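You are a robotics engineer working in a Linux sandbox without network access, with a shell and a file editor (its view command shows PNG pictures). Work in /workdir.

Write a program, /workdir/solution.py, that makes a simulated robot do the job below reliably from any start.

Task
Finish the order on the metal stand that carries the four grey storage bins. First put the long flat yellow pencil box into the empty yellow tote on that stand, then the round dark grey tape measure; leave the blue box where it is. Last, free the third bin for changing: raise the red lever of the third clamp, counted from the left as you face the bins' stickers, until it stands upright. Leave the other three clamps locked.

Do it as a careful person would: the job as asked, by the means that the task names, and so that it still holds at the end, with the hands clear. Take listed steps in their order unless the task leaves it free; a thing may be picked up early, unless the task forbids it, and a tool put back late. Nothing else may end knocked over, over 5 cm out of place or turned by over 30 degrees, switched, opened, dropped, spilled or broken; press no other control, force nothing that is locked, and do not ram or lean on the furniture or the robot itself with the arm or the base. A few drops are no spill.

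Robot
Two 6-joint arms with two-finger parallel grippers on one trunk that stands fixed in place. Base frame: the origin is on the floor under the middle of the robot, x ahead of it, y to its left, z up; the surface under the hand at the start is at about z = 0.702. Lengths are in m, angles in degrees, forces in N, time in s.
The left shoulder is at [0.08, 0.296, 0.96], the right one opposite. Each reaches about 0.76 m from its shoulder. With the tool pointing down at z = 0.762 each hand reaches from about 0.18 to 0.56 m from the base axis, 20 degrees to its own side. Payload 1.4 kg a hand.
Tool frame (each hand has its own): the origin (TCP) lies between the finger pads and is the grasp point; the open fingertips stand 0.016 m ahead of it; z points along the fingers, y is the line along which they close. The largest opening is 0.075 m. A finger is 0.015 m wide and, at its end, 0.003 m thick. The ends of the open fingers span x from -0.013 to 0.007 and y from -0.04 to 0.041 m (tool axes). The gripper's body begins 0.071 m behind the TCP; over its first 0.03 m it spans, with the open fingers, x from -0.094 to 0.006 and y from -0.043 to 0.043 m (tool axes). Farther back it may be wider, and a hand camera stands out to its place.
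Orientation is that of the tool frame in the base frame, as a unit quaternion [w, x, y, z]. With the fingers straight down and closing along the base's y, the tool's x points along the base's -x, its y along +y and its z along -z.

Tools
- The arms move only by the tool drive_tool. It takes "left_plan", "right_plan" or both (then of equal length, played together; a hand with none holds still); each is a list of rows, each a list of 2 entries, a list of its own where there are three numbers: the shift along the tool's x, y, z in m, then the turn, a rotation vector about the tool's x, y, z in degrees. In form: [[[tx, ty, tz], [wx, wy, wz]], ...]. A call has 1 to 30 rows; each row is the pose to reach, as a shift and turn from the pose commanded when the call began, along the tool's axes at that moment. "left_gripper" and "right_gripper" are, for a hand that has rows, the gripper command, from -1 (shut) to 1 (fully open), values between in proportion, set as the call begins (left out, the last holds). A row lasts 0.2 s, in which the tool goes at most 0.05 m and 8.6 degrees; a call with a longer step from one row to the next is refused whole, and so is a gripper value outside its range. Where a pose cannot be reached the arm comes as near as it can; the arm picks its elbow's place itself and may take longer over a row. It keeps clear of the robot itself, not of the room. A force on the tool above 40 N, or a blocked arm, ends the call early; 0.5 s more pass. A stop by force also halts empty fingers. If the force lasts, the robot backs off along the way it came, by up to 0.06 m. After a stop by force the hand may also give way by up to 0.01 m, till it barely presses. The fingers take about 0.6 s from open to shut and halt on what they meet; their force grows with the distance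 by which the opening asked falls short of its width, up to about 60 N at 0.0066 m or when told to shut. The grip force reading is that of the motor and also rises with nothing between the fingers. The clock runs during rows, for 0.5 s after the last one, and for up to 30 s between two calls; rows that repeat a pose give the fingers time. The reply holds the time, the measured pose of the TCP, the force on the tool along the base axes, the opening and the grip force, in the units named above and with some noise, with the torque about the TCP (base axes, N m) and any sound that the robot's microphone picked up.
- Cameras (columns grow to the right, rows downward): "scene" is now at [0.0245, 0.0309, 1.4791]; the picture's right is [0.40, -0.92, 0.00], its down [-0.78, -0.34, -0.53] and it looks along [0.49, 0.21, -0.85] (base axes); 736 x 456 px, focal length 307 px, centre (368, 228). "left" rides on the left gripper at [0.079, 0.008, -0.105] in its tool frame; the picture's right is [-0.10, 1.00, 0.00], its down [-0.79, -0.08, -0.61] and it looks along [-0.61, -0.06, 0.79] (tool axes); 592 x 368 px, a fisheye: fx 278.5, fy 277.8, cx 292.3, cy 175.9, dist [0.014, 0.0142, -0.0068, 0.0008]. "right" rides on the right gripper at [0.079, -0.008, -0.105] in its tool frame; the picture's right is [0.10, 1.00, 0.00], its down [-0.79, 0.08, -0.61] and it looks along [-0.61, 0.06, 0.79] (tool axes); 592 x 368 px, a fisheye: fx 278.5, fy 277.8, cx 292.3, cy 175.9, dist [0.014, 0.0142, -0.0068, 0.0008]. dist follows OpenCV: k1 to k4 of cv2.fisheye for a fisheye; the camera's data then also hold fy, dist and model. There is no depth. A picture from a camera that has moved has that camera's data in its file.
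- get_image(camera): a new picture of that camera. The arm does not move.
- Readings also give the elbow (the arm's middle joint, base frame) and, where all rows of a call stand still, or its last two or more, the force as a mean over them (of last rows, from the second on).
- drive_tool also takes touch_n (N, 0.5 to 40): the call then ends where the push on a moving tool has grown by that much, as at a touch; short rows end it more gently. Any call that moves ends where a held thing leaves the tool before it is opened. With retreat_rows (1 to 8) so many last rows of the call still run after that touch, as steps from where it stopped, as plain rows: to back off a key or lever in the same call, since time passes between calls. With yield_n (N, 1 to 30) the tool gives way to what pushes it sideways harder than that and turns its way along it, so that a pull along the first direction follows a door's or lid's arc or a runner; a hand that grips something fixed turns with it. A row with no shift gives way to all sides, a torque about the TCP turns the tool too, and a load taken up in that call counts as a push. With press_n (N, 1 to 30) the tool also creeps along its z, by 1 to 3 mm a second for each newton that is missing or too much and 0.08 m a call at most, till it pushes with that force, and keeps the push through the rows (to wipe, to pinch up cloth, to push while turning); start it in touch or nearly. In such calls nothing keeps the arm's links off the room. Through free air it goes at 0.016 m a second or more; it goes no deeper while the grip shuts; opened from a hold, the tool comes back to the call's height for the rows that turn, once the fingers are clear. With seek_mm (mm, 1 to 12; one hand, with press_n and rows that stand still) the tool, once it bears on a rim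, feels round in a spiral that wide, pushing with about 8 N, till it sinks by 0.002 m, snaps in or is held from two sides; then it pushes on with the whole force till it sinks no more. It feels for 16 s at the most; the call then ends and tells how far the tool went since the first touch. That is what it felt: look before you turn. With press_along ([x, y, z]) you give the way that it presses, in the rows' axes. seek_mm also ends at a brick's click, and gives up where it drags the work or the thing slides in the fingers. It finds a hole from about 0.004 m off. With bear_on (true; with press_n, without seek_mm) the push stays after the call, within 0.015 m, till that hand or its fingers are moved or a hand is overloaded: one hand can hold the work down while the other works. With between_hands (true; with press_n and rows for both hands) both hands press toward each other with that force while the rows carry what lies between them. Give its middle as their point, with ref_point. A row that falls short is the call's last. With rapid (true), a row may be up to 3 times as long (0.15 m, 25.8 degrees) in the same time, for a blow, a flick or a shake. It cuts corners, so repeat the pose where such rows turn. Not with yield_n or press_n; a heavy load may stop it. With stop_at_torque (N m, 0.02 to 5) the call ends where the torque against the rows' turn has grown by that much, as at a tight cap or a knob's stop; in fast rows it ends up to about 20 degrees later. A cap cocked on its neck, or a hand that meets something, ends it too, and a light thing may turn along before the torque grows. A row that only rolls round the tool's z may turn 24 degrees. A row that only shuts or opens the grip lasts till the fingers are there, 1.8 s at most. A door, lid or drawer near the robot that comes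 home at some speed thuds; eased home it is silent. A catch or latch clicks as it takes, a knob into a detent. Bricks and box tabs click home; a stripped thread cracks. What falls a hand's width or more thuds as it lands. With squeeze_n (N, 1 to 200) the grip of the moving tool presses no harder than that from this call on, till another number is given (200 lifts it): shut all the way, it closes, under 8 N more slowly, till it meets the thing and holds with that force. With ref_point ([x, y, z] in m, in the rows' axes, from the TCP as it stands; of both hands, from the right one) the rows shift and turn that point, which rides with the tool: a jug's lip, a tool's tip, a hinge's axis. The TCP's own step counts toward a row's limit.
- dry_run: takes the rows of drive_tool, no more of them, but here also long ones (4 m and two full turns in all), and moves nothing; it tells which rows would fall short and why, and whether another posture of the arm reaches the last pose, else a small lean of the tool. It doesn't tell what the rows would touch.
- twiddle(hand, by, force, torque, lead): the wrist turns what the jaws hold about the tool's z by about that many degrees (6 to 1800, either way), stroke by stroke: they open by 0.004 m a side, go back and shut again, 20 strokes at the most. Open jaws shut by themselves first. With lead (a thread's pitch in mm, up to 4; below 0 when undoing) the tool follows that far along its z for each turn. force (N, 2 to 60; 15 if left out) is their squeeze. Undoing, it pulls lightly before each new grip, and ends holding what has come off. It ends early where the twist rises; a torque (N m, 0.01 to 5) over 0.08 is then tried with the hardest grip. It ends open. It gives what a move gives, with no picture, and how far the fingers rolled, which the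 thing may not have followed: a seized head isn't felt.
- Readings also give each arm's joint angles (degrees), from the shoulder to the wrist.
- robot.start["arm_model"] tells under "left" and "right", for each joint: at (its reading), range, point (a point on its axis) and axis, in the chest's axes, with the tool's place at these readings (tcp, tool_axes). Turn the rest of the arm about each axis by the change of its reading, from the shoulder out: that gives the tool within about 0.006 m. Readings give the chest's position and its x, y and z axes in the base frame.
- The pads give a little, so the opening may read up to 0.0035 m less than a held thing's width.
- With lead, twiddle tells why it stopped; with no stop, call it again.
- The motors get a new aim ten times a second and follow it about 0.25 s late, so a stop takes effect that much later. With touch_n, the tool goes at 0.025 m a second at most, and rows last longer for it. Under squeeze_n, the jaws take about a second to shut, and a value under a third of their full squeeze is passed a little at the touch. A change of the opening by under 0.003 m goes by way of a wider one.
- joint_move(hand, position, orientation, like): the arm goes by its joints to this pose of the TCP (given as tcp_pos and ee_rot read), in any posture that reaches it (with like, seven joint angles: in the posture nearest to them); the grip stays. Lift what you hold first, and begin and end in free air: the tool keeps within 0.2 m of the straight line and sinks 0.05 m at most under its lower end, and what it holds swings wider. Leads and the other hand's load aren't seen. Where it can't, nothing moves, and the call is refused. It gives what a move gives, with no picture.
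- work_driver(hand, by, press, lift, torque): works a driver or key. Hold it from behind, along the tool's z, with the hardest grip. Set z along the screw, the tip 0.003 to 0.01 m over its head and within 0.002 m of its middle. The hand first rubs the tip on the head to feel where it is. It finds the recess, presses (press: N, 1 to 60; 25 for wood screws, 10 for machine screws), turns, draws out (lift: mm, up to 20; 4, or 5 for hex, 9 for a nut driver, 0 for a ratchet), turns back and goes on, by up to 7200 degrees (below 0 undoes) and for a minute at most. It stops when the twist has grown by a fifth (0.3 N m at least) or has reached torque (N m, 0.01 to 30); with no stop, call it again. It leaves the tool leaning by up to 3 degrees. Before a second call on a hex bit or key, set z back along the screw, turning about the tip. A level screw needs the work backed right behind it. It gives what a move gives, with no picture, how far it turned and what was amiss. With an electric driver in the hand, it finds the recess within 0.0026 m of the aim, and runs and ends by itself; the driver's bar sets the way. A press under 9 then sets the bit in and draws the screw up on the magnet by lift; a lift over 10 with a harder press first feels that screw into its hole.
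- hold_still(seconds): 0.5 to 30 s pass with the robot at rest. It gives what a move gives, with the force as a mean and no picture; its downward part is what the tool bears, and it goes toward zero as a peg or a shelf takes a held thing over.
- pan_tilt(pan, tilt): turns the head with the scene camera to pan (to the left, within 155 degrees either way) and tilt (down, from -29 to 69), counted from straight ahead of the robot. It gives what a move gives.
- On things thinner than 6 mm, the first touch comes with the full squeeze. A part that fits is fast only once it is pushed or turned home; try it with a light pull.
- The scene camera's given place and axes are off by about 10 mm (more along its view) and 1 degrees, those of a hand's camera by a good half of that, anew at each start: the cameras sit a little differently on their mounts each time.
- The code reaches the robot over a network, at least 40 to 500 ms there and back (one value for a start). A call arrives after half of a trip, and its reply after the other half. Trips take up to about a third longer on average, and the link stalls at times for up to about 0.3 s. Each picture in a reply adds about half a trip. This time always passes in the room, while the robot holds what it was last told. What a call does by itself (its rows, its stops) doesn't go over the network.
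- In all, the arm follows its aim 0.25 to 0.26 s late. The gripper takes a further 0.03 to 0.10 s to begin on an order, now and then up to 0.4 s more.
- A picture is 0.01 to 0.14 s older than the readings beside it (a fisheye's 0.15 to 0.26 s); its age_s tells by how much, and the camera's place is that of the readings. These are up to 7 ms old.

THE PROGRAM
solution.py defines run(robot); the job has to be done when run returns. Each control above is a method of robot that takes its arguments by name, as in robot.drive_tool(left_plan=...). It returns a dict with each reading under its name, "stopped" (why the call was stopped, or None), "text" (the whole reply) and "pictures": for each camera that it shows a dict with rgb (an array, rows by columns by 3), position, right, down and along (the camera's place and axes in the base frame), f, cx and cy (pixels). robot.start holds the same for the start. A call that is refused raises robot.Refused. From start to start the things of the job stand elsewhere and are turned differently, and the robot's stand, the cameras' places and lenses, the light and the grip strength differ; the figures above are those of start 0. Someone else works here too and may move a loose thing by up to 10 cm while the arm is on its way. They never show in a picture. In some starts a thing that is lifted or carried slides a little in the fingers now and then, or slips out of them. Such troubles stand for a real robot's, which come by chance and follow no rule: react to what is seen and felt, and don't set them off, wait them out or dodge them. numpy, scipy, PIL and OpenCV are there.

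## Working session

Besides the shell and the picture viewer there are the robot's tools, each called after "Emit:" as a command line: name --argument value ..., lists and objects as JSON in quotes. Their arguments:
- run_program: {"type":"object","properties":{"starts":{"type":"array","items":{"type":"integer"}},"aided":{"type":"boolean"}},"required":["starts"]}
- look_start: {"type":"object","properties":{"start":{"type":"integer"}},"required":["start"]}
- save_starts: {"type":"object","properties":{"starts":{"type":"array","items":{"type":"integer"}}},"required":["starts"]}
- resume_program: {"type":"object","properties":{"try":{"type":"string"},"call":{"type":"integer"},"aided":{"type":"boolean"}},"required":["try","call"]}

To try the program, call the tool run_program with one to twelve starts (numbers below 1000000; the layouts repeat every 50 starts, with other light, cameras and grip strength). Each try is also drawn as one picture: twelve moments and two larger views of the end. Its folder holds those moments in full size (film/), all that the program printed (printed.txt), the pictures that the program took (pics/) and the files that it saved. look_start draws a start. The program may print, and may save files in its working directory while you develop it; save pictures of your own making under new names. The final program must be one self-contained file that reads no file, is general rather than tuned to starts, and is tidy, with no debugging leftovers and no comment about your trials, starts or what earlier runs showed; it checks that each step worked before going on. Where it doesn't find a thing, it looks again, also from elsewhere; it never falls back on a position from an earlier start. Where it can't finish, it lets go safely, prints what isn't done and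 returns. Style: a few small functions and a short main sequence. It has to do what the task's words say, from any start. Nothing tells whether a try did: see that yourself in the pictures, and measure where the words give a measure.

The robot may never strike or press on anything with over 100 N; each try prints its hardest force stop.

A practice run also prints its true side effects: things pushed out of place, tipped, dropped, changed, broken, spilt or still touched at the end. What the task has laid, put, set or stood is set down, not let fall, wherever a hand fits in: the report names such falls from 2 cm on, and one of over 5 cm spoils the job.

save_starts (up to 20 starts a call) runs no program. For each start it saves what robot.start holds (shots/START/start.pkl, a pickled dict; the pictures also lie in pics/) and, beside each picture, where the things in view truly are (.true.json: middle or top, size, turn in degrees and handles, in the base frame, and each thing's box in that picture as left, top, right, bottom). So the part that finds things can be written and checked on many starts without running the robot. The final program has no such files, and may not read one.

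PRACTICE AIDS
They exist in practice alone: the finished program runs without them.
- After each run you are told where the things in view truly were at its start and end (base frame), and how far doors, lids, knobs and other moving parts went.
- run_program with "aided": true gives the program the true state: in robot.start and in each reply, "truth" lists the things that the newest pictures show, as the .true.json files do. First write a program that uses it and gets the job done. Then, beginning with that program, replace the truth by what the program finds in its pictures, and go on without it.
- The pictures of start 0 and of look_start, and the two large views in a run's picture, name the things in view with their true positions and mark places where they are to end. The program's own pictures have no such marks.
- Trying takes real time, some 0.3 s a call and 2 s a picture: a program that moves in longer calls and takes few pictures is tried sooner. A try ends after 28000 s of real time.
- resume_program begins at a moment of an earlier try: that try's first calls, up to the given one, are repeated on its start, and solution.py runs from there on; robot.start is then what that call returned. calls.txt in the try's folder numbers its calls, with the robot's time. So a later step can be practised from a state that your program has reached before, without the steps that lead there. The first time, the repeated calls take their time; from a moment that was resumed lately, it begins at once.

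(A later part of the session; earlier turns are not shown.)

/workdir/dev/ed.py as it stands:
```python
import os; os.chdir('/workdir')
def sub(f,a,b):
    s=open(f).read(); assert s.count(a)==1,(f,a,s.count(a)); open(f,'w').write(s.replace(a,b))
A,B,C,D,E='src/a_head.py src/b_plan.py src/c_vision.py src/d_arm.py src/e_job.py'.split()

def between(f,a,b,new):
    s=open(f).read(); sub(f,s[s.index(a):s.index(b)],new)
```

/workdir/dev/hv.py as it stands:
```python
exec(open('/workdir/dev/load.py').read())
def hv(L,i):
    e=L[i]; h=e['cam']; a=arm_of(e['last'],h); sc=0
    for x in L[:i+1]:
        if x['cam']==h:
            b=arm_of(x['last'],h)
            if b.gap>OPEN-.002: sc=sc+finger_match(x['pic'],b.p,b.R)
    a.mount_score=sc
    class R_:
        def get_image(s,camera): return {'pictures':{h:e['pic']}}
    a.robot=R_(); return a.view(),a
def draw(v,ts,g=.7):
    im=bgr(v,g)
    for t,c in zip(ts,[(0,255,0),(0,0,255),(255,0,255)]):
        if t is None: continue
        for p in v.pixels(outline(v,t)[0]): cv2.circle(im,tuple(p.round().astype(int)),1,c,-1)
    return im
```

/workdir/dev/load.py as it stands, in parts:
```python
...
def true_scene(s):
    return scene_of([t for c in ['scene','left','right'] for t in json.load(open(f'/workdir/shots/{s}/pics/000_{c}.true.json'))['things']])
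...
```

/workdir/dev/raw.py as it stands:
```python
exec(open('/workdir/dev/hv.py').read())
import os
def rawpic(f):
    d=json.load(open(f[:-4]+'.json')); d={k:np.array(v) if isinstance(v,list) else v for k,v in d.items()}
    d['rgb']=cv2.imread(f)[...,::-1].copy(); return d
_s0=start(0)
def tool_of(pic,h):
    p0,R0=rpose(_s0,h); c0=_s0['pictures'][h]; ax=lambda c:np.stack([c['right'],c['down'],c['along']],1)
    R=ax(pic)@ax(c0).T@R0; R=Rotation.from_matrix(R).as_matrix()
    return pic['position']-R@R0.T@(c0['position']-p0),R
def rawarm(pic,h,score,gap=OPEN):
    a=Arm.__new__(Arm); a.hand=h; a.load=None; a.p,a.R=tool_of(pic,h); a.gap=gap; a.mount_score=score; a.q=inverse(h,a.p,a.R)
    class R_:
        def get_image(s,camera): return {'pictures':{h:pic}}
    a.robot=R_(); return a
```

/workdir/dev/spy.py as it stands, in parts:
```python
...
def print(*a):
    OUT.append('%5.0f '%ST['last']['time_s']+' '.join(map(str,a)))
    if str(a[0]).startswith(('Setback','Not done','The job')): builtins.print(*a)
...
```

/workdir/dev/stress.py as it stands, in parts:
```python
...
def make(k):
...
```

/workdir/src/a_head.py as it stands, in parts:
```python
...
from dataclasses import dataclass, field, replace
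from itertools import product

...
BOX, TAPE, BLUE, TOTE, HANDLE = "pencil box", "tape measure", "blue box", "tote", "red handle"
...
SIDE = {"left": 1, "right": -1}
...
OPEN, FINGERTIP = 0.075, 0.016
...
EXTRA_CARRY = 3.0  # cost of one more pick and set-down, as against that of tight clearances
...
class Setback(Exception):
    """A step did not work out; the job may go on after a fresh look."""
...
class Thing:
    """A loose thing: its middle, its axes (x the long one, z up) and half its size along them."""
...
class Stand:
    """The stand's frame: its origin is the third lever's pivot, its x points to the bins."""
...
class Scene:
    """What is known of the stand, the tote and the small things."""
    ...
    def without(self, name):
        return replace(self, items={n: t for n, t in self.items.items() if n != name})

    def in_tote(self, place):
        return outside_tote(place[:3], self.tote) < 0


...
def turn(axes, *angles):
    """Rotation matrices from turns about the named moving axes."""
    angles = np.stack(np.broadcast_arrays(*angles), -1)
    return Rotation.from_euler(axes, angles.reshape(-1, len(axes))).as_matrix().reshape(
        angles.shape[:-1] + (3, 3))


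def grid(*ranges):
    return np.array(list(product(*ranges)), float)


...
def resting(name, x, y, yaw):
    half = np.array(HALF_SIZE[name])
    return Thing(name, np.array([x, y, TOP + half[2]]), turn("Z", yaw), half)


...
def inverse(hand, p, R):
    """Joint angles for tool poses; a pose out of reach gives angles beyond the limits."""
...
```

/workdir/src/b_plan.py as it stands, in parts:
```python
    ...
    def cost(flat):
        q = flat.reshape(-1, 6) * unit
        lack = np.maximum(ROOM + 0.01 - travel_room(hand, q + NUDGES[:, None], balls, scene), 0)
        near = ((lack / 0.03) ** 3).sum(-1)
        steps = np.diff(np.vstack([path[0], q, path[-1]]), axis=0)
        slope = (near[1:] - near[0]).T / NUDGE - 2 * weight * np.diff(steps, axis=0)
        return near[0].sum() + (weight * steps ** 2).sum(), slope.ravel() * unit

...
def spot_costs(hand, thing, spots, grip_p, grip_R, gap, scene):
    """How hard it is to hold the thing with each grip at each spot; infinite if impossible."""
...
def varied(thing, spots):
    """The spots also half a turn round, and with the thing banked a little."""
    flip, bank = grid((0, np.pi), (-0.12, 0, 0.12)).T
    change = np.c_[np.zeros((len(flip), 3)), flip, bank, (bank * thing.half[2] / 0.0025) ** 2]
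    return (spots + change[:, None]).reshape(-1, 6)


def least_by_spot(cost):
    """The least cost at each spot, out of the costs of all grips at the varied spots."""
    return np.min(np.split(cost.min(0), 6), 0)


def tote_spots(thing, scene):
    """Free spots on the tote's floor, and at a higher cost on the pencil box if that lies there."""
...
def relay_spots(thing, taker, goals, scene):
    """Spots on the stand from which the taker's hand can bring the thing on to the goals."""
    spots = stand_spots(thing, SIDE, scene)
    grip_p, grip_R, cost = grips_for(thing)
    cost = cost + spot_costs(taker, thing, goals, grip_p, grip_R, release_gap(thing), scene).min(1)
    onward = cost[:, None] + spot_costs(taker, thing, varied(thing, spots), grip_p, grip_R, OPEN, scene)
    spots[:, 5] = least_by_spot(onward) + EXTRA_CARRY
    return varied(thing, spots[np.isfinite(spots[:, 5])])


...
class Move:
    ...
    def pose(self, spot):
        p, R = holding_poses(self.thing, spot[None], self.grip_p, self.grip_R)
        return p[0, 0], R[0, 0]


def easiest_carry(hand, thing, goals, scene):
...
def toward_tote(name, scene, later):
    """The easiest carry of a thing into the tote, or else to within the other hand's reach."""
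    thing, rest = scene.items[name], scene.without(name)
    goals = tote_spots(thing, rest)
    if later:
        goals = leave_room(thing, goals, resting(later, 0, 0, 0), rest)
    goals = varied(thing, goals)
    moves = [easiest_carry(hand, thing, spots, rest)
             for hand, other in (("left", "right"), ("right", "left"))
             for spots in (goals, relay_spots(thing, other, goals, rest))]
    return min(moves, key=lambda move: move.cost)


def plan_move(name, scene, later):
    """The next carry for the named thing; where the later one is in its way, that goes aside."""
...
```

View /tmp/a.png

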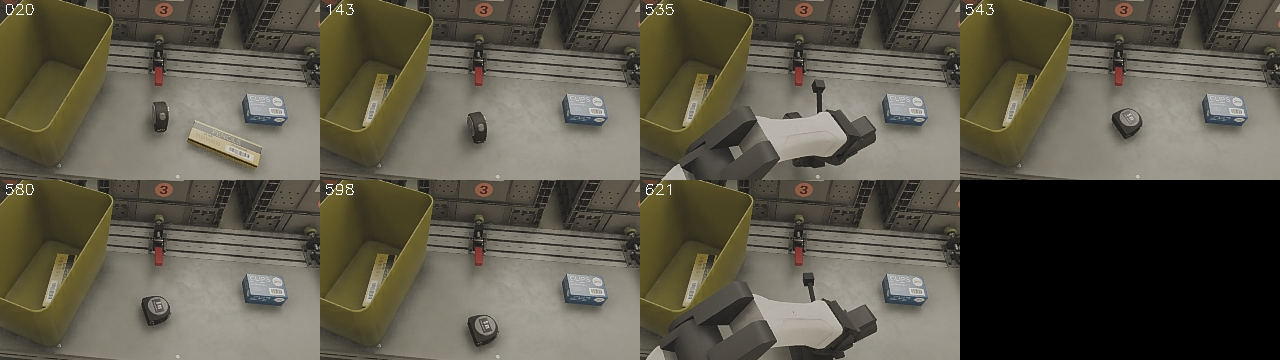

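```bash
cd /workdir && cat > dev/t22.py <<'EOF'
exec(open('/workdir/dev/raw.py').read())
sp,sy,ts=pickle.load(open('/tmp/sc_143.pkl','rb'))
ts={k:Thing(k,*v) for k,v in ts.items()}
box=resting(BOX,0.526,0.199,np.radians(179)); box.p[2]=0.718
sc=Scene(Stand(sp[0],sp[1],sy),ts.pop(TOTE),ts|{BOX:box})
thing,rest=sc.items[TAPE],sc.without(TAPE)
goals=varied(thing,tote_spots(thing,rest))
for hand,other in (("left","right"),("right","left")):
    for n,spots in (('direct',goals),('relay',relay_spots(thing,other,goals,rest))):
        m=easiest_carry(hand,thing,spots,rest); print(hand,n,round(m.cost,2),m.origin.round(3),None if m.goal is None else m.goal.round(3),np.degrees(inverse(hand,*m.pose(m.origin))).round())
        if hand=='right' and n=='relay':
            for dx in (-.005,0,.005):
              for dy in (-.005,0,.005):
                print(dx,dy,[round(easiest_carry('left',resting(TAPE,m.goal[0]+dx,m.goal[1]+dy,m.goal[3]+dw),goals,rest).cost,1) for dw in (-.05,0,.05)])
            m=easiest_carry('left',resting(TAPE,*m.goal[[0,1,3]]),goals,rest); print(np.degrees(inverse('left',*m.pose(m.origin))).round())
EOF
python dev/t22.py; python - <<'EOF'
import cv2,numpy as np
d='/workdir/runs/042_start215/pics/'
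cv2.imwrite('/tmp/a.png',np.hstack([cv2.imread(d+f+'.png') for f in ('586_left','591_left')]))
EOF
```

```text
left direct 2.56 [ 0.465 -0.073  0.702  3.463 -0.157  0.51 ] [0.446 0.276 0.707 5.449 0.    0.094] [-55.  80.  38.  61.  29. 109.]
left relay inf [ 0.465 -0.073  0.702  0.321  0.     0.   ] None [-48.  69.  54.  42.  32. -62.]
right direct inf [ 0.465 -0.073  0.702  0.321  0.     0.   ] [ 0.585  0.137  0.707  2.307 -0.12   8.833] [ 31.  43. 110.  -7.  -7.  10.]
right relay 3.5 [ 0.465 -0.073  0.702  0.321  0.     0.   ] [ 0.468 -0.072  0.702  0.348  0.     3.5  ] [28. 69. 52. 59. -0. 10.]
-0.005 -0.005 [np.float64(4.1), np.float64(0.5), np.float64(0.5)]
-0.005 0 [np.float64(4.1), np.float64(0.5), np.float64(0.5)]
-0.005 0.005 [np.float64(3.7), np.float64(0.5), np.float64(0.5)]
0 -0.005 [np.float64(4.1), np.float64(0.5), np.float64(0.5)]
0 0 [np.float64(4.1), np.float64(0.5), np.float64(0.5)]
0 0.005 [np.float64(4.0), np.float64(0.6), np.float64(0.5)]
0.005 -0.005 [np.float64(4.1), np.float64(0.5), np.float64(0.5)]
0.005 0 [np.float64(4.1), np.float64(1.1), np.float64(0.5)]
0.005 0.005 [np.float64(4.1), np.float64(1.1), np.float64(0.5)]
[-52.  71.  54.  48.  20. 109.]
```

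View /tmp/a.png

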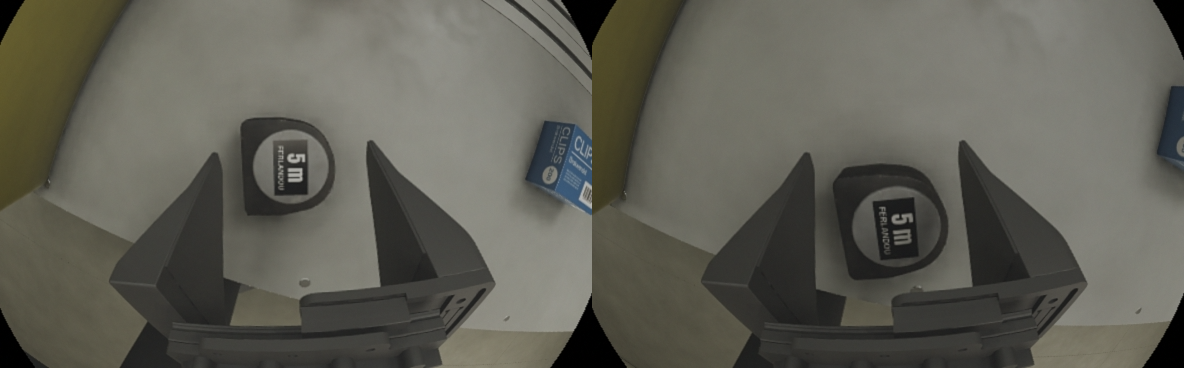

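```bash
cd /workdir && cat dev/stress.py && cat dev/load.py && nproc
```

```text
import os; os.environ['OMP_NUM_THREADS']='1'; os.environ['OPENBLAS_NUM_THREADS']='1'
exec(open('/workdir/dev/load.py').read())
from multiprocessing import Pool
MODE=sys.argv[3] if len(sys.argv)>3 else ''
def restand(sc,new):
    f=lambda t:replace(t,p=new.at(sc.stand.local(t.p)),R=new.R@sc.stand.R.T@t.R)
    return Scene(new,f(sc.tote),{n:f(t) for n,t in sc.items.items()})
def make(k):
    rng=np.random.default_rng(k); sc=true_scene(k%50)
    if sc.stand is None or len(sc.items)<3: return None
    if MODE=='yaw': sc=restand(sc,Stand(.479,-.511,-np.pi/4))
    if MODE=='yaw+': sc=restand(sc,Stand(.7,.3,np.pi/4))
    if k>=50:
        n=[BOX,TAPE,TAPE][rng.integers(3)]
        for _ in range(200):
            t=sc.items[n]; a=rng.uniform(0,6.3); half=t.half
            if n==TAPE and rng.random()<.4: half=half[[0,2,1]]
            t=Thing(n,np.r_[t.p[:2]+rng.uniform(.03,.1)*np.array([np.cos(a),np.sin(a)]),TOP+half[2]],turn('Z',t.yaw+rng.normal()*.7),half)
            b=thing_balls(t)
            if clearance(b[:,:3],b[:,3],sc.without(n)).min()>.02 and not sc.in_tote(t.p) and sc.stand.from_edge(b[:,:3]).min()>.02: sc.items[n]=t; break
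    return sc
def sim(k):
    sc=make(k); log=[]; worst=[1,'']; edge=[1]
    if not sc: return k,'skip',[],worst,edge
    rest={h:resting_posture(h,np.degrees(sc.stand.yaw)*SIDE[h]) for h in SIDE}
    def go(h,a,b,balls,tag):
        path=route(h,a,b,balls,sc); r=travel_room(h,path,balls,sc).min()
        if r<worst[0]: worst[:]=round(r,3),tag
        if 'carry' in tag: edge[0]=min(edge[0],round(sc.stand.from_edge(forward(h,path)[0]).min(),3))
        return b
    try:
        for name,later in((BOX,TAPE),(TAPE,None)):
            while not sc.in_tote(sc.items[name].p):
                if len(log)>7: raise Setback('loop')
                m=plan_move(name,sc,later); h=m.hand; t=m.thing; log.append('%s%s%s%.0f'%(t.name[0],'*'*int(t.tipped),h[0],m.cost))
                if not np.isfinite(m.cost): raise Setback('push')
                if not sc.in_tote(m.goal): log[-1]+='(%.2f,%.2f)'%tuple(sc.stand.local(m.goal[:3])[:2])
                p,R=m.pose(m.origin); top=(t.p[2]+t.half[2]+tips_below(R,OPEN)-p[2])*Z
                go(h,rest[h],reach(h,p+top+.04*Z,R),hand_balls(OPEN),'app')
                a=Arm.__new__(Arm); a.gap=2*t.half[1]; a.load=replace(sc.items.pop(t.name),p=-m.grip_p[0]@m.grip_R[0],R=m.grip_R[0].T)
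                q=reach(h,p+.06*Z,R); p,R=m.pose(m.goal)
                for z in [CRUISE,p[2]+.06][not sc.in_tote(m.goal):]: q=go(h,q,reach(h,np.r_[p[:2],z],R),a.balls(),'carry%.1f'%z+t.name[0])
                sc.items[t.name]=replace(t,p=m.goal[:3]+t.half[2]*Z,R=turn('Z',m.goal[3]))
                go(h,reach(h,p+.07*Z,R),rest[h],hand_balls(release_gap(t)),'back')
        st={h:plan_stroke(h,sc) for h in SIDE}; h=min(st,key=lambda h:st[h][1]); log.append('L%s%.0f'%(h[0],st[h][1]))
        if st[h][0] is None: raise Setback('lever')
        go(h,rest[h],climb(h,st[h][0][0],TOP+.12)[-1],hand_balls(0),'lev')
        go(h,shifted(h,st[h][0][-1],sc.stand.R@(-.05,.02*sc.stand.side_of(h),.01)),rest[h],hand_balls(0),'levback')
        return k,'ok',log,worst,edge
    except Setback as e: return k,str(e),log,worst,edge
if __name__=='__main__':
    R=Pool(2).map(sim,range(int(sys.argv[1]),int(sys.argv[2])),1)
    print(sum(r[1]=='ok' for r in R),'ok of',sum(r[1]!='skip' for r in R))
    for k,res,log,w,e in R:
        if res!='skip': print(k,res,*log,*w,'edge',*e)
import json,pickle,sys,time,glob
for f in sorted(glob.glob('/workdir/src/[a-e]_*.py')): exec(compile(open(f).read(),f,'exec'))
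np.set_printoptions(precision=3,suppress=True,linewidth=170)
NAMES={'pencil box':BOX,'tape measure':TAPE,'stationery box':BLUE,'spare tote':TOTE}
def scene_of(L):
    T={t['name']:t for t in L}
    piv=None
    for n,dy in(('third clamp lever',0),('fourth clamp lever',.484)):
        if n in T and piv is None:
            y=np.arctan2(-T[n]['axis'][0],T[n]['axis'][1]); piv=Stand(*(T[n]['pivot']+turn('Z',y)@Y*dy)[:2],y)
    it={v:Thing(v,np.array(T[k]['centre']),turn('Z',np.radians(T[k]['yaw'])),np.array(HALF_SIZE[v])) for k,v in NAMES.items() if k in T}
    return Scene(piv,it.pop(TOTE,None),it)
def true_scene(s):
    return scene_of([t for c in ['scene','left','right'] for t in json.load(open(f'/workdir/shots/{s}/pics/000_{c}.true.json'))['things']])
def rpose(rep,h):
    return np.array(rep[h+'_tcp_pos']),Rotation.from_quat(np.roll(rep[h+'_ee_rot'],-1)).as_matrix()
def start(s): return pickle.load(open(f'/workdir/shots/{s}/start.pkl','rb'))
def logs(pat): 
    for f in sorted(glob.glob(f'/workdir/runs/{pat}/log.pkl')):
        L=pickle.load(open(f,'rb')); m,pv=calibrate_head([masked(e) for e in L if e['tag'].startswith('get_bear')])
        for e in L: e['run']=f.split('/')[-2]; e['mount']=m; e['pivot']=pv; yield e
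def sheet(ims,cols,out='/workdir/dev/z.png'):
    ims=list(ims)
    while len(ims)%cols: ims.append(ims[0]*0)
    cv2.imwrite(out,np.vstack([np.hstack(ims[i:i+cols]) for i in range(0,len(ims),cols)]))
def bgr(v,g=1): return np.ascontiguousarray(np.clip((v.rgb[...,::-1]/255)**g*255,0,255).astype(np.uint8))

def arm_of(l,h):
    a=Arm.__new__(Arm); a.hand=h; a.load=None; a.note(l); return a

def masked(e,mount=np.zeros(6)):
    v=View(e['pic'],mount); v.hidden|=v.cover(PLATE + PLATE_HALF * grid((-1, 1), (-1, 1), (-1, 1)), 3)
    for h in SIDE: arm_of(e['last'],h).hide(v)
    return v
2
```

```bash
cd /workdir && cat > dev/loops.py <<'EOF'
exec(open('/workdir/dev/stress.py').read().split("def sim(")[0])
def sim(k):
    sc=make(k); log=[]; rng=np.random.default_rng(k+999); extra=0; tm=0
    if not sc: return k,'skip',[],0,0
    try:
        for name,later in((BOX,TAPE),(TAPE,None)):
            n=0
            while not sc.in_tote(sc.items[name].p):
                if len(log)>9: raise Setback('loop')
                t0=time.process_time(); m=plan_move(name,sc,later); tm=max(tm,time.process_time()-t0); h=m.hand; t=m.thing; log.append('%s%s%s%.0f'%(t.name[0],'*'*int(t.tipped),h[0],m.cost))
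                if not np.isfinite(m.cost): raise Setback('push')
                if n==0: e=rng.normal(size=3)*(.006,.006,.06)
                n+=t.name==name
                sc.items[t.name]=replace(t,p=m.goal[:3]+t.half[2]*Z+e*(1,1,0),R=turn('Z',m.goal[3]+e[2]))
            extra+=max(n-2,0)
        return k,'ok',log,extra,tm
    except Setback as e: return k,str(e),log,extra,tm
if __name__=='__main__':
    R=Pool(2).map(sim,range(int(sys.argv[1]),int(sys.argv[2])),1)
    print(sum(r[1]=='ok' for r in R),'ok of',sum(r[1]!='skip' for r in R),'carries',sum(len(r[2]) for r in R),'max plan s',max(r[4] for r in R))
    for k,res,log,x,tm in R:
        if res!='skip' and (res!='ok' or x or max(int(''.join(c for c in l if c.isdigit()) or 0) for l in log)>11): print(k,res,*log)
EOF
time python dev/loops.py 0 100
python - <<'EOF'
exec(open('/workdir/dev/ed.py').read())
sub(B,'''    """Spots on the stand from which the taker's hand can bring the thing on to the goals."""''','''    """Spots on the stand from which the taker's hand can bring the thing on, even if it is laid amiss."""''')
sub(B,'''    onward = cost[:, None] + spot_costs(taker, thing, varied(thing, spots), grip_p, grip_R, OPEN, scene)
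    spots[:, 5] = least_by_spot(onward) + EXTRA_CARRY
''','''    picks = [spot_costs(taker, thing, varied(thing, spots + (shift, -shift, 0, twist, 0, 0)),
                        grip_p, grip_R, OPEN, scene) for shift, twist in grid((-0.007, 0.007), (-0.12, 0.12))]
    spots[:, 5] = np.max([least_by_spot(cost[:, None] + pick) for pick in picks], 0) + EXTRA_CARRY
''')
EOF
time python dev/loops.py 0 100
```

```text
95 ok of 100 carries 370 max plan s 8.37818340800004
15 loop pr5 pl2 tr4 tr4 tr4 tr4 tr4 tr4 tr4 tr4
16 ok pr15 pl7 tr7 tl4
19 ok pl6 tr12 tl5
21 ok pr14 pl13 tr7 tl4
26 ok pr12 pl4 tr6 tl3
29 loop pr5 pl2 tr4 tr4 tr4 tr4 tr4 tr4 tr4 tr4
56 loop pr8 pl3 tr5 tr4 tr4 tr4 tr4 tr4 tr4 tr4
58 loop pr6 pl3 t*r9 t*r8 t*r8 t*r8 t*r8 t*r8 t*r8 t*r8
66 ok pr15 pl7 tr7 tl4
69 ok pl6 tr12 tl3
76 ok pr12 pl8 tl5
83 loop pl3 tr6 tr4 tr4 tr4 tr4 tr4 tr4 tr4 tr4
97 ok pr12 pl5 tr4 tl1
98 ok pr12 t*r6
Still running in the background as job /tmp/bash_jobs.1000/be7ac98df35e (pid 9778).
real	6m56.195s
user	12m22.521s
sys	1m2.006s
```

```bash
for i in $(seq 56); do [ -f /tmp/bash_jobs.1000/be7ac98df35e/rc ] && break; sleep 10; done; tail -n +16 /tmp/bash_jobs.1000/be7ac98df35e/stdout; cat /tmp/bash_jobs.1000/be7ac98df35e/stderr
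```

```text
100 ok of 100 carries 343 max plan s 15.630340626000006
16 ok pr15 pl7 tr7 tl4
19 ok pl6 tr14 tl4
21 ok tr0 pr10 pl7 tr12 tl9
66 ok pr15 pl7 tr8 tl4
69 ok pl6 tr16 tl3
71 ok pr12 pl8 tl9
97 ok pr12 pl4 tr6 tl3
98 ok pr12 t*r6

real	6m56.195s
user	12m22.521s
sys	1m2.006s

real	15m14.822s
user	27m23.172s
sys	2m15.839s
```

```bash
cd /workdir && python - <<'EOF'
exec(open('/workdir/dev/ed.py').read())
sub(B,'''    moves = [easiest_carry(hand, thing, spots, rest)
             for hand, other in (("left", "right"), ("right", "left"))
             for spots in (goals, relay_spots(thing, other, goals, rest))]
''','''    moves = [easiest_carry(hand, thing, goals, rest) for hand in SIDE]
    if all(move.cost > EXTRA_CARRY for move in moves):
        moves += [easiest_carry(giver, thing, relay_spots(thing, taker, goals, rest), rest)
                  for giver, taker in permutations(SIDE)]
''')
sub(A,'from itertools import product','from itertools import permutations, product')
import glob,cv2,numpy as np
fs=sorted(glob.glob('runs/042_start219/pics/*t.png'))[2:]
ims=[]
for f in fs:
    im=cv2.resize(cv2.imread(f),(256,160),interpolation=cv2.INTER_AREA); cv2.putText(im,f.split('/')[-1][:5],(4,14),0,.5,(0,255,255)); ims.append(im)
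while len(ims)%5: ims.append(0*ims[0])
cv2.imwrite('/tmp/a.png',np.vstack([np.hstack(ims[i:i+5]) for i in range(0,len(ims),5)]))
EOF
```

```text
(no output)
```

View /tmp/a.png

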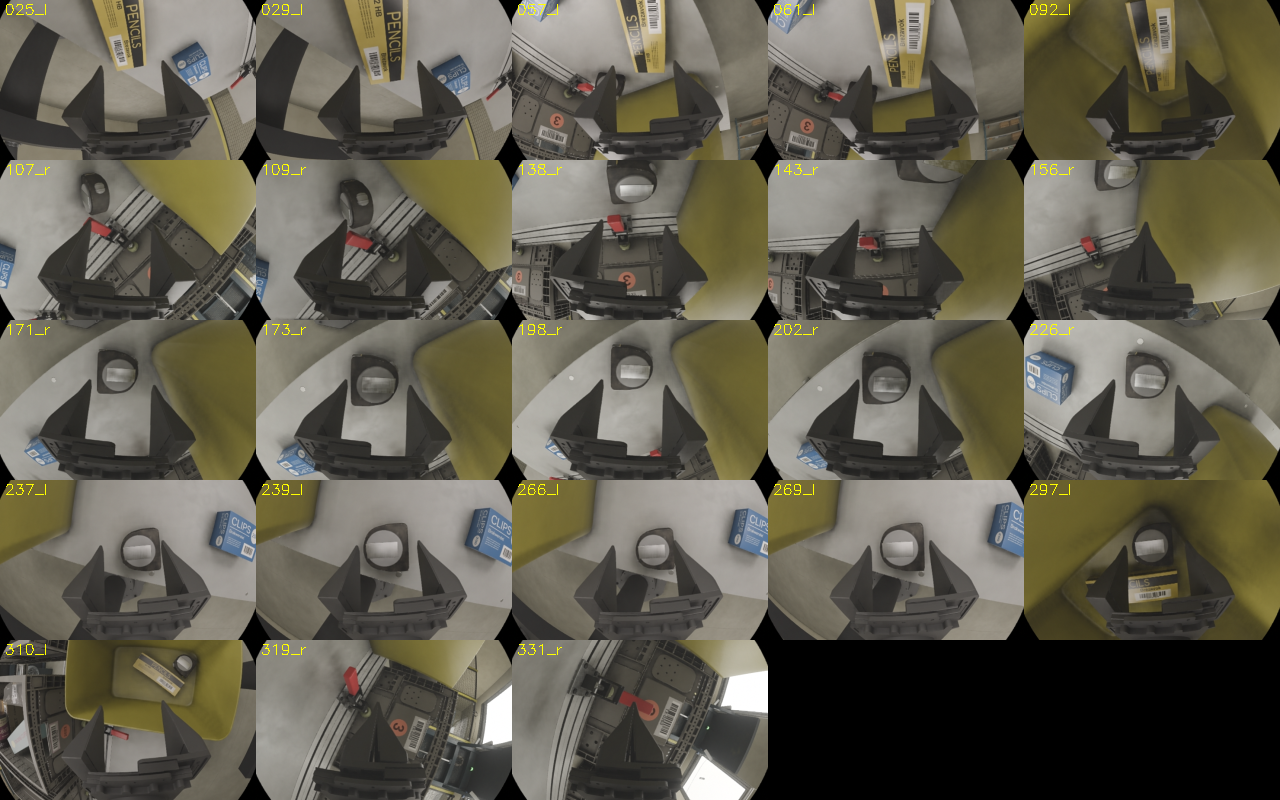

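```bash
cd /workdir && cat src/[a-e]_*.py > solution.py && cp solution.py dev/solution_043.py && awk 'length>112' solution.py; python -c "
exec(open('/workdir/dev/load.py').read())
for k in (15,44,21):
    m=plan_move(BOX,true_scene(k),TAPE); print(m.thing.name,m.hand,m.cost)"
```

```text
pencil box right 5.444569681285692
pencil box right 4.955023901903779
tape measure right 0.23830874566510551
```

Emit:
run_program --starts '[220,221,222,223,224,225,226,227,228,229]'

```text
start 220: the program ran to its end; ended at 290 s after 177 calls; force stops 0; side effects: none; picture: runs/043_start220/film.png
truly, at the start (base frame, m): pencil box middle [0.582, -0.12, 0.714], turned 86.0 degrees; spare tote middle [0.584, 0.323, 0.822], turned 80.0 degrees; tape measure middle [0.38, 0.057, 0.735], turned -139.0 degrees; third clamp lever middle [0.64, -0.022, 0.743], turned to -0.0 degrees (shut 0.0, open 100.0); stationery box middle [0.47, -0.246, 0.724], turned -90.0 degrees; fourth clamp lever middle [0.64, -0.506, 0.743], turned to -0.0 degrees (shut 0.0, open 100.0); third clamp plunger middle [0.747, -0.022, 0.73], slid to 0.0004 (shut -0.001, open 0.024); fourth clamp plunger middle [0.747, -0.506, 0.73], slid to 0.0004 (shut -0.001, open 0.024)
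truly, at the end (base frame, m): pencil box middle [0.615, 0.35, 0.736], turned 172.0 degrees; spare tote middle [0.584, 0.323, 0.822], turned 80.0 degrees; tape measure middle [0.571, 0.3, 0.739], turned 179.0 degrees; third clamp lever middle [0.723, -0.022, 0.787], turned to 99.3 degrees (shut 0.0, open 100.0)
truly, parts that move: third clamp lever turns from 0 (shut) to 100 (open) degrees: -0 at the start, -0 to 99.6 on the way, 99.3 at the end; fourth clamp lever turns from 0 (shut) to 100 (open) degrees: -0 at the start, -0 to -0 on the way, -0 at the end; third clamp plunger slides from -1 (shut) to 24 (open) mm: 0.4 at the start, 0.4 to 22 on the way, 21.8 at the end; fourth clamp plunger slides from -1 (shut) to 24 (open) mm: 0.4 at the start, 0.4 to 0.4 on the way, 0.4 at the end; third clamp tip slides from 0 (shut) to 5 (open) mm: 2 at the start, 0 to 2.1 on the way, -0 at the end; fourth clamp tip slides from 0 (shut) to 5 (open) mm: 2 at the start, 2 to 2 on the way, 2 at the end
Setback: the pencil box slipped out of the fingers
Setback: the tape measure slipped out of the fingers
The job is done.

start 221: the program ran to its end; ended at 344 s after 233 calls; force stops 0; side effects: none; picture: runs/043_start221/film.png
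truly, at the start (base frame, m): pencil box middle [0.611, -0.2, 0.714], turned -180.0 degrees; spare tote middle [0.62, 0.143, 0.822], turned -88.0 degrees; tape measure middle [0.478, -0.103, 0.735], turned 111.0 degrees; third clamp lever middle [0.69, -0.072, 0.743], turned to -0.0 degrees (shut 0.0, open 100.0); stationery box middle [0.603, -0.37, 0.724], turned -90.0 degrees; fourth clamp lever middle [0.69, -0.556, 0.743], turned to -0.0 degrees (shut 0.0, open 100.0); second clamp lever middle [0.69, 0.404, 0.743], turned to -0.0 degrees (shut 0.0, open 100.0)
truly, at the end (base frame, m): pencil box middle [0.633, 0.155, 0.718], turned 165.0 degrees; spare tote middle [0.62, 0.142, 0.822], turned -88.0 degrees; tape measure middle [0.6, 0.086, 0.739], turned -44.0 degrees; third clamp lever middle [0.773, -0.072, 0.787], turned to 99.2 degrees (shut 0.0, open 100.0)
truly, parts that move: third clamp lever turns from 0 (shut) to 100 (open) degrees: -0 at the start, -0 to 99.2 on the way, 99.2 at the end; fourth clamp lever turns from 0 (shut) to 100 (open) degrees: -0 at the start, -0 to -0 on the way, -0 at the end; second clamp lever turns from 0 (shut) to 100 (open) degrees: -0 at the start, -0 to -0 on the way, -0 at the end; third clamp plunger slides from -1 (shut) to 24 (open) mm: 0.4 at the start, 0.4 to 21.8 on the way, 21.8 at the end; third clamp tip slides from 0 (shut) to 5 (open) mm: 2 at the start, -0 to 2 on the way, -0 at the end; fourth clamp plunger slides from -1 (shut) to 24 (open) mm: 0.4 at the start, 0.4 to 0.4 on the way, 0.4 at the end; fourth clamp tip slides from 0 (shut) to 5 (open) mm: 2 at the start, 2 to 2 on the way, 2 at the end; second clamp plunger slides from -1 (shut) to 24 (open) mm: 0.4 at the start, 0.4 to 0.4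 on the way, 0.4 at the end
The job is done.

start 222: the program ran to its end; ended at 304 s after 198 calls; force stops 0; side effects: none; picture: runs/043_start222/film.png
truly, at the start (base frame, m): pencil box middle [0.543, -0.237, 0.714], turned 24.0 degrees; spare tote middle [0.483, 0.202, 0.822], turned -148.0 degrees; tape measure middle [0.527, -0.065, 0.735], turned 146.0 degrees; third clamp lever middle [0.64, -0.072, 0.743], turned to -0.0 degrees (shut 0.0, open 100.0); stationery box middle [0.549, -0.37, 0.724], turned -90.0 degrees; fourth clamp lever middle [0.64, -0.556, 0.743], turned to -0.0 degrees (shut 0.0, open 100.0); third clamp plunger middle [0.747, -0.072, 0.73], slid to 0.0004 (shut -0.001, open 0.024)
truly, at the end (base frame, m): pencil box middle [0.507, 0.198, 0.718], turned -78.0 degrees; spare tote middle [0.483, 0.202, 0.822], turned -148.0 degrees; tape measure middle [0.415, 0.246, 0.739], turned -48.0 degrees; third clamp lever middle [0.723, -0.072, 0.788], turned to 99.1 degrees (shut 0.0, open 100.0)
truly, parts that move: third clamp lever turns from 0 (shut) to 100 (open) degrees: -0 at the start, -0 to 99.1 on the way, 99.1 at the end; fourth clamp lever turns from 0 (shut) to 100 (open) degrees: -0 at the start, -0 to -0 on the way, -0 at the end; third clamp plunger slides from -1 (shut) to 24 (open) mm: 0.4 at the start, 0.3 to 21.7 on the way, 21.7 at the end; third clamp tip slides from 0 (shut) to 5 (open) mm: 2 at the start, -0 to 2.1 on the way, -0 at the end; fourth clamp plunger slides from -1 (shut) to 24 (open) mm: 0.4 at the start, 0.4 to 0.4 on the way, 0.4 at the end; fourth clamp tip slides from 0 (shut) to 5 (open) mm: 2 at the start, 2 to 2 on the way, 2 at the end
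The job is done.

start 223: the program ran to its end; ended at 308 s after 173 calls; force stops 0; side effects: none; picture: runs/043_start223/film.png
truly, at the start (base frame, m): pencil box middle [0.625, -0.276, 0.714], turned 112.0 degrees; spare tote middle [0.559, 0.225, 0.822], turned 63.0 degrees; tape measure middle [0.422, -0.134, 0.735], turned -122.0 degrees; third clamp lever middle [0.69, -0.072, 0.743], turned to -0.0 degrees (shut 0.0, open 100.0); stationery box middle [0.52, -0.434, 0.724], turned -90.0 degrees; fourth clamp lever middle [0.69, -0.556, 0.743], turned to -0.0 degrees (shut 0.0, open 100.0)
truly, at the end (base frame, m): pencil box middle [0.568, 0.196, 0.718], turned -14.0 degrees; spare tote middle [0.559, 0.225, 0.822], turned 63.0 degrees; tape measure middle [0.49, 0.306, 0.739], turned 106.0 degrees; third clamp lever middle [0.773, -0.072, 0.787], turned to 99.2 degrees (shut 0.0, open 100.0)
truly, parts that move: third clamp lever turns from 0 (shut) to 100 (open) degrees: -0 at the start, -0 to 99.2 on the way, 99.2 at the end; fourth clamp lever turns from 0 (shut) to 100 (open) degrees: -0 at the start, -0 to -0 on the way, -0 at the end; third clamp plunger slides from -1 (shut) to 24 (open) mm: 0.4 at the start, 0.4 to 21.7 on the way, 21.7 at the end; third clamp tip slides from 0 (shut) to 5 (open) mm: 2 at the start, 0 to 2.1 on the way, -0 at the end; fourth clamp plunger slides from -1 (shut) to 24 (open) mm: 0.4 at the start, 0.4 to 0.4 on the way, 0.4 at the end; fourth clamp tip slides from 0 (shut) to 5 (open) mm: 2 at the start, 2 to 2 on the way, 2 at the end
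Setback: the pencil box slipped out of the fingers
The job is done.

start 224: the program ran to its end; ended at 249 s after 151 calls; force stops 0; side effects: none; picture: runs/043_start224/film.png
truly, at the start (base frame, m): pencil box middle [0.478, -0.353, 0.714], turned -8.0 degrees; spare tote middle [0.507, 0.064, 0.822], turned -20.0 degrees; tape measure middle [0.54, -0.22, 0.735], turned 152.0 degrees; stationery box middle [0.52, -0.468, 0.724], turned -90.0 degrees; fourth clamp lever middle [0.69, -0.556, 0.743], turned to -0.0 degrees (shut 0.0, open 100.0); second clamp lever middle [0.69, 0.404, 0.743], turned to -0.0 degrees (shut 0.0, open 100.0)
truly, at the end (base frame, m): pencil box middle [0.529, 0.069, 0.718], turned 86.0 degrees; spare tote middle [0.507, 0.064, 0.822], turned -20.0 degrees; third clamp lever middle [0.773, -0.072, 0.788], turned to 99.1 degrees (shut 0.0, open 100.0)
truly, parts that move: fourth clamp lever turns from 0 (shut) to 100 (open) degrees: -0 at the start, -0 to -0 on the way, -0 at the end; second clamp lever turns from 0 (shut) to 100 (open) degrees: -0 at the start, -0 to -0 on the way, -0 at the end; fourth clamp plunger slides from -1 (shut) to 24 (open) mm: 0.4 at the start, 0.4 to 0.4 on the way, 0.4 at the end; fourth clamp tip slides from 0 (shut) to 5 (open) mm: 2 at the start, 2 to 2 on the way, 2 at the end; third clamp lever turns from 0 (shut) to 100 (open) degrees: -0 at the start, -0 to 99.1 on the way, 99.1 at the end; third clamp plunger slides from -1 (shut) to 24 (open) mm: 0.4 at the start, 0.4 to 21.7 on the way, 21.7 at the end; third clamp tip slides from 0 (shut) to 5 (open) mm: 2 at the start, -0 to 2 on the way, -0 at the end; second clamp plunger slides from -1 (shut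) to 24 (open) mm: 0.4 at the start, 0.4 to 0.4 on the way, 0.4 at the end
Setback: the pencil box slipped out of the fingers
Setback: the pencil box slipped out of the fingers
The job is done.

start 225: the program ran to its end; ended at 374 s after 217 calls; force stops 0; side effects: none; picture: runs/043_start225/film.png
truly, at the start (base frame, m): pencil box middle [0.486, -0.336, 0.714], turned -174.0 degrees; spare tote middle [0.526, 0.188, 0.822], turned 39.0 degrees; tape measure middle [0.441, -0.166, 0.735], turned 119.0 degrees; third clamp lever middle [0.64, -0.122, 0.743], turned to -0.0 degrees (shut 0.0, open 100.0); stationery box middle [0.47, -0.478, 0.724], turned -90.0 degrees; fourth clamp lever middle [0.64, -0.606, 0.743], turned to -0.0 degrees (shut 0.0, open 100.0); third clamp plunger middle [0.747, -0.122, 0.73], slid to 0.0004 (shut -0.001, open 0.024)
truly, at the end (base frame, m): pencil box middle [0.511, 0.171, 0.718], turned -38.0 degrees; spare tote middle [0.526, 0.188, 0.822], turned 39.0 degrees; tape measure middle [0.514, 0.27, 0.739], turned -84.0 degrees; third clamp lever middle [0.723, -0.122, 0.787], turned to 99.3 degrees (shut 0.0, open 100.0)
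truly, parts that move: third clamp lever turns from 0 (shut) to 100 (open) degrees: -0 at the start, -0 to 99.3 on the way, 99.3 at the end; fourth clamp lever turns from 0 (shut) to 100 (open) degrees: -0 at the start, -0 to -0 on the way, -0 at the end; third clamp plunger slides from -1 (shut) to 24 (open) mm: 0.4 at the start, 0.4 to 21.8 on the way, 21.8 at the end; fourth clamp plunger slides from -1 (shut) to 24 (open) mm: 0.4 at the start, 0.4 to 0.4 on the way, 0.4 at the end; third clamp tip slides from 0 (shut) to 5 (open) mm: 2 at the start, -0 to 2 on the way, -0 at the end; fourth clamp tip slides from 0 (shut) to 5 (open) mm: 2 at the start, 2 to 2 on the way, 2 at the end
Setback: the tape measure slipped out of the fingers
The job is done.

start 226: the program ran to its end; ended at 425 s after 270 calls; force stops 1, the hardest at 40 N; side effects: none; picture: runs/043_start226/film.png
truly, at the start (base frame, m): pencil box middle [0.608, -0.222, 0.714], turned 156.0 degrees; spare tote middle [0.594, 0.139, 0.822], turned 35.0 degrees; tape measure middle [0.466, -0.153, 0.735], turned -64.0 degrees; third clamp lever middle [0.69, -0.122, 0.743], turned to -0.0 degrees (shut 0.0, open 100.0); stationery box middle [0.52, -0.38, 0.724], turned -90.0 degrees; second clamp lever middle [0.69, 0.354, 0.743], turned to -0.0 degrees (shut 0.0, open 100.0); fourth clamp lever middle [0.69, -0.606, 0.743], turned to -0.0 degrees (shut 0.0, open 100.0)
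truly, at the end (base frame, m): pencil box middle [0.603, 0.12, 0.718], turned -42.0 degrees; spare tote middle [0.594, 0.139, 0.822], turned 35.0 degrees; tape measure middle [0.575, 0.235, 0.739], turned 73.0 degrees; third clamp lever middle [0.773, -0.122, 0.788], turned to 99.1 degrees (shut 0.0, open 100.0)
truly, parts that move: third clamp lever turns from 0 (shut) to 100 (open) degrees: -0 at the start, -0 to 99.1 on the way, 99.1 at the end; second clamp lever turns from 0 (shut) to 100 (open) degrees: -0 at the start, -0 to -0 on the way, -0 at the end; fourth clamp lever turns from 0 (shut) to 100 (open) degrees: -0 at the start, -0 to -0 on the way, -0 at the end; third clamp tip slides from 0 (shut) to 5 (open) mm: 2 at the start, -0 to 2.1 on the way, -0 at the end; fourth clamp plunger slides from -1 (shut) to 24 (open) mm: 0.4 at the start, 0.4 to 0.4 on the way, 0.4 at the end; third clamp plunger slides from -1 (shut) to 24 (open) mm: 0.4 at the start, 0.3 to 21.7 on the way, 21.7 at the end; fourth clamp tip slides from 0 (shut) to 5 (open) mm: 2 at the start, 2 to 2 on the way, 2 at the end
Setback: stopped in row 1 (right hand): the force on the tool passed its limit at 40 N (the readings are from after the stop); the commanded pose is now the measured one
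Setback: the tape measure slipped out of the fingers
Setback: the right arm fell short
The job is done.

start 227: the program ran to its end; ended at 350 s after 221 calls; force stops 0; side effects: none; picture: runs/043_start227/film.png
truly, at the start (base frame, m): pencil box middle [0.564, -0.139, 0.714], turned -98.0 degrees; spare tote middle [0.514, 0.206, 0.822], turned -180.0 degrees; tape measure middle [0.454, -0.074, 0.735], turned 19.0 degrees; third clamp lever middle [0.69, -0.072, 0.743], turned to -0.0 degrees (shut 0.0, open 100.0); stationery box middle [0.52, -0.332, 0.724], turned -90.0 degrees; fourth clamp lever middle [0.69, -0.556, 0.743], turned to -0.0 degrees (shut 0.0, open 100.0)
truly, at the end (base frame, m): pencil box middle [0.488, 0.192, 0.718], turned -75.0 degrees; spare tote middle [0.516, 0.205, 0.822], turned -180.0 degrees; tape measure middle [0.542, 0.284, 0.739], turned -123.0 degrees; third clamp lever middle [0.773, -0.072, 0.787], turned to 99.2 degrees (shut 0.0, open 100.0)
truly, parts that move: third clamp lever turns from 0 (shut) to 100 (open) degrees: -0 at the start, -0 to 99.2 on the way, 99.2 at the end; fourth clamp lever turns from 0 (shut) to 100 (open) degrees: -0 at the start, -0 to -0 on the way, -0 at the end; third clamp tip slides from 0 (shut) to 5 (open) mm: 2 at the start, -0 to 2.1 on the way, -0 at the end; third clamp plunger slides from -1 (shut) to 24 (open) mm: 0.4 at the start, 0.3 to 21.8 on the way, 21.8 at the end; fourth clamp plunger slides from -1 (shut) to 24 (open) mm: 0.4 at the start, 0.4 to 0.4 on the way, 0.4 at the end; fourth clamp tip slides from 0 (shut) to 5 (open) mm: 2 at the start, 2 to 2 on the way, 2 at the end; second clamp plunger slides from -1 (shut)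 to 24 (open) mm: 0.4 at the start, 0.4 to 0.4 on the way, 0.4 at the end; second clamp tip slides from 0 (shut) to 5 (open) mm: 2 at the start, 2 to 2 on the way, 2 at the end
The job is done.

start 228: the program ran to its end; ended at 188 s after 119 calls; force stops 0; side effects: none; picture: runs/043_start228/film.png
truly, at the start (base frame, m): pencil box middle [0.498, -0.281, 0.714], turned 24.0 degrees; spare tote middle [0.47, 0.05, 0.822], turned -98.0 degrees; tape measure middle [0.504, -0.166, 0.735], turned -133.0 degrees; third clamp lever middle [0.59, -0.122, 0.743], turned to -0.0 degrees (shut 0.0, open 100.0); stationery box middle [0.383, -0.42, 0.724], turned -90.0 degrees; second clamp lever middle [0.59, 0.354, 0.743], turned to -0.0 degrees (shut 0.0, open 100.0); second clamp plunger middle [0.697, 0.354, 0.73], slid to 0.0004 (shut -0.001, open 0.024); second clamp tip middle [0.741, 0.354, 0.73], slid to 0.002 (shut 0.0, open 0.005); third clamp plunger middle [0.697, -0.122, 0.73], slid to 0.0004 (shut -0.001, open 0.024); fourth clamp lever middle [0.59, -0.606, 0.743], turned to -0.0 degrees (shut 0.0, open 100.0); third clamp tip middle [0.741, -0.122, 0.73], slid to 0.002 (shut 0.0, open 0.005)
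truly, at the end (base frame, m): pencil box middle [0.494, 0.059, 0.718], turned -25.0 degrees; spare tote middle [0.47, 0.05, 0.822], turned -98.0 degrees; tape measure middle [0.456, -0.001, 0.739], turned 139.0 degrees; third clamp lever middle [0.673, -0.122, 0.787], turned to 99.2 degrees (shut 0.0, open 100.0); stationery box middle [0.383, -0.42, 0.724], turned -90.0 degrees
truly, parts that move: third clamp lever turns from 0 (shut) to 100 (open) degrees: -0 at the start, -0 to 99.2 on the way, 99.2 at the end; second clamp lever turns from 0 (shut) to 100 (open) degrees: -0 at the start, -0 to -0 on the way, -0 at the end; second clamp plunger slides from -1 (shut) to 24 (open) mm: 0.4 at the start, 0.4 to 0.4 on the way, 0.4 at the end; second clamp tip slides from 0 (shut) to 5 (open) mm: 2 at the start, 2 to 2 on the way, 2 at the end; third clamp plunger slides from -1 (shut) to 24 (open) mm: 0.4 at the start, 0.3 to 21.8 on the way, 21.7 at the end; fourth clamp lever turns from 0 (shut) to 100 (open) degrees: -0 at the start, -0 to -0 on the way, -0 at the end; third clamp tip slides from 0 (shut) to 5 (open) mm: 2 at the start, -0 to 2.1 on the way, -0 at the end; fourth clamp plunger slides from -1 (shut) to 24 (open) mm: 0.4 at the start, 0.4 to 0.4 on the way, 0.4 at the end
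The job is done.

start 229: the program ran to its end; ended at 356 s after 200 calls; force stops 0; side effects: none; picture: runs/043_start229/film.png
truly, at the start (base frame, m): pencil box middle [0.323, -0.323, 0.714], turned 96.0 degrees; spare tote middle [0.487, 0.222, 0.822], turned 35.0 degrees; tape measure middle [0.497, -0.23, 0.735], turned 74.0 degrees; third clamp lever middle [0.59, -0.072, 0.743], turned to -0.0 degrees (shut 0.0, open 100.0); stationery box middle [0.42, -0.422, 0.724], turned -90.0 degrees; fourth clamp lever middle [0.59, -0.556, 0.743], turned to -0.0 degrees (shut 0.0, open 100.0); third clamp plunger middle [0.697, -0.072, 0.73], slid to 0.0004 (shut -0.001, open 0.024); fourth clamp plunger middle [0.697, -0.556, 0.73], slid to 0.0004 (shut -0.001, open 0.024); third clamp tip middle [0.741, -0.072, 0.73], slid to 0.002 (shut 0.0, open 0.005)
truly, at the end (base frame, m): pencil box middle [0.511, 0.215, 0.718], turned 109.0 degrees; spare tote middle [0.487, 0.222, 0.822], turned 35.0 degrees; tape measure middle [0.403, 0.261, 0.739], turned 152.0 degrees; third clamp lever middle [0.673, -0.072, 0.787], turned to 99.2 degrees (shut 0.0, open 100.0); stationery box middle [0.42, -0.422, 0.724], turned -90.0 degrees
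truly, parts that move: third clamp lever turns from 0 (shut) to 100 (open) degrees: -0 at the start, -0 to 99.2 on the way, 99.2 at the end; fourth clamp lever turns from 0 (shut) to 100 (open) degrees: -0 at the start, -0 to -0 on the way, -0 at the end; third clamp plunger slides from -1 (shut) to 24 (open) mm: 0.4 at the start, 0.4 to 21.7 on the way, 21.7 at the end; fourth clamp plunger slides from -1 (shut) to 24 (open) mm: 0.4 at the start, 0.4 to 0.4 on the way, 0.4 at the end; third clamp tip slides from 0 (shut) to 5 (open) mm: 2 at the start, -0 to 2 on the way, -0 at the end; fourth clamp tip slides from 0 (shut) to 5 (open) mm: 2 at the start, 2 to 2 on the way, 2 at the end
Setback: the pencil box slipped out of the fingers
The job is done.
```

```bash
cd /workdir && cat > dev/hands.py <<'EOF'
import glob,cv2,numpy as np,sys
ims=[]
for r in sys.argv[1:]:
    for f in sorted(glob.glob(f'/workdir/runs/{r}/pics/*t.png'))[2:]:
        im=cv2.resize(cv2.imread(f),(213,133),interpolation=cv2.INTER_AREA); cv2.putText(im,r[-3:]+' '+f.split('/')[-1][:5],(4,14),0,.45,(0,255,255)); ims.append(im)
    while len(ims)%6: ims.append(0*ims[0])
cv2.imwrite('/tmp/a.png',np.vstack([np.hstack(ims[i:i+6]) for i in range(0,len(ims),6)]))
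EOF
python dev/hands.py 043_start220 043_start224 043_start226; grep -v -E "s (drive_tool|get_image|pan_tilt|joint_move)$" runs/043_start226/calls.txt | cut -c1-300; ls runs/043_start226
```

```text
calls.txt
film
film.png
pics
printed.txt
solution.py
```

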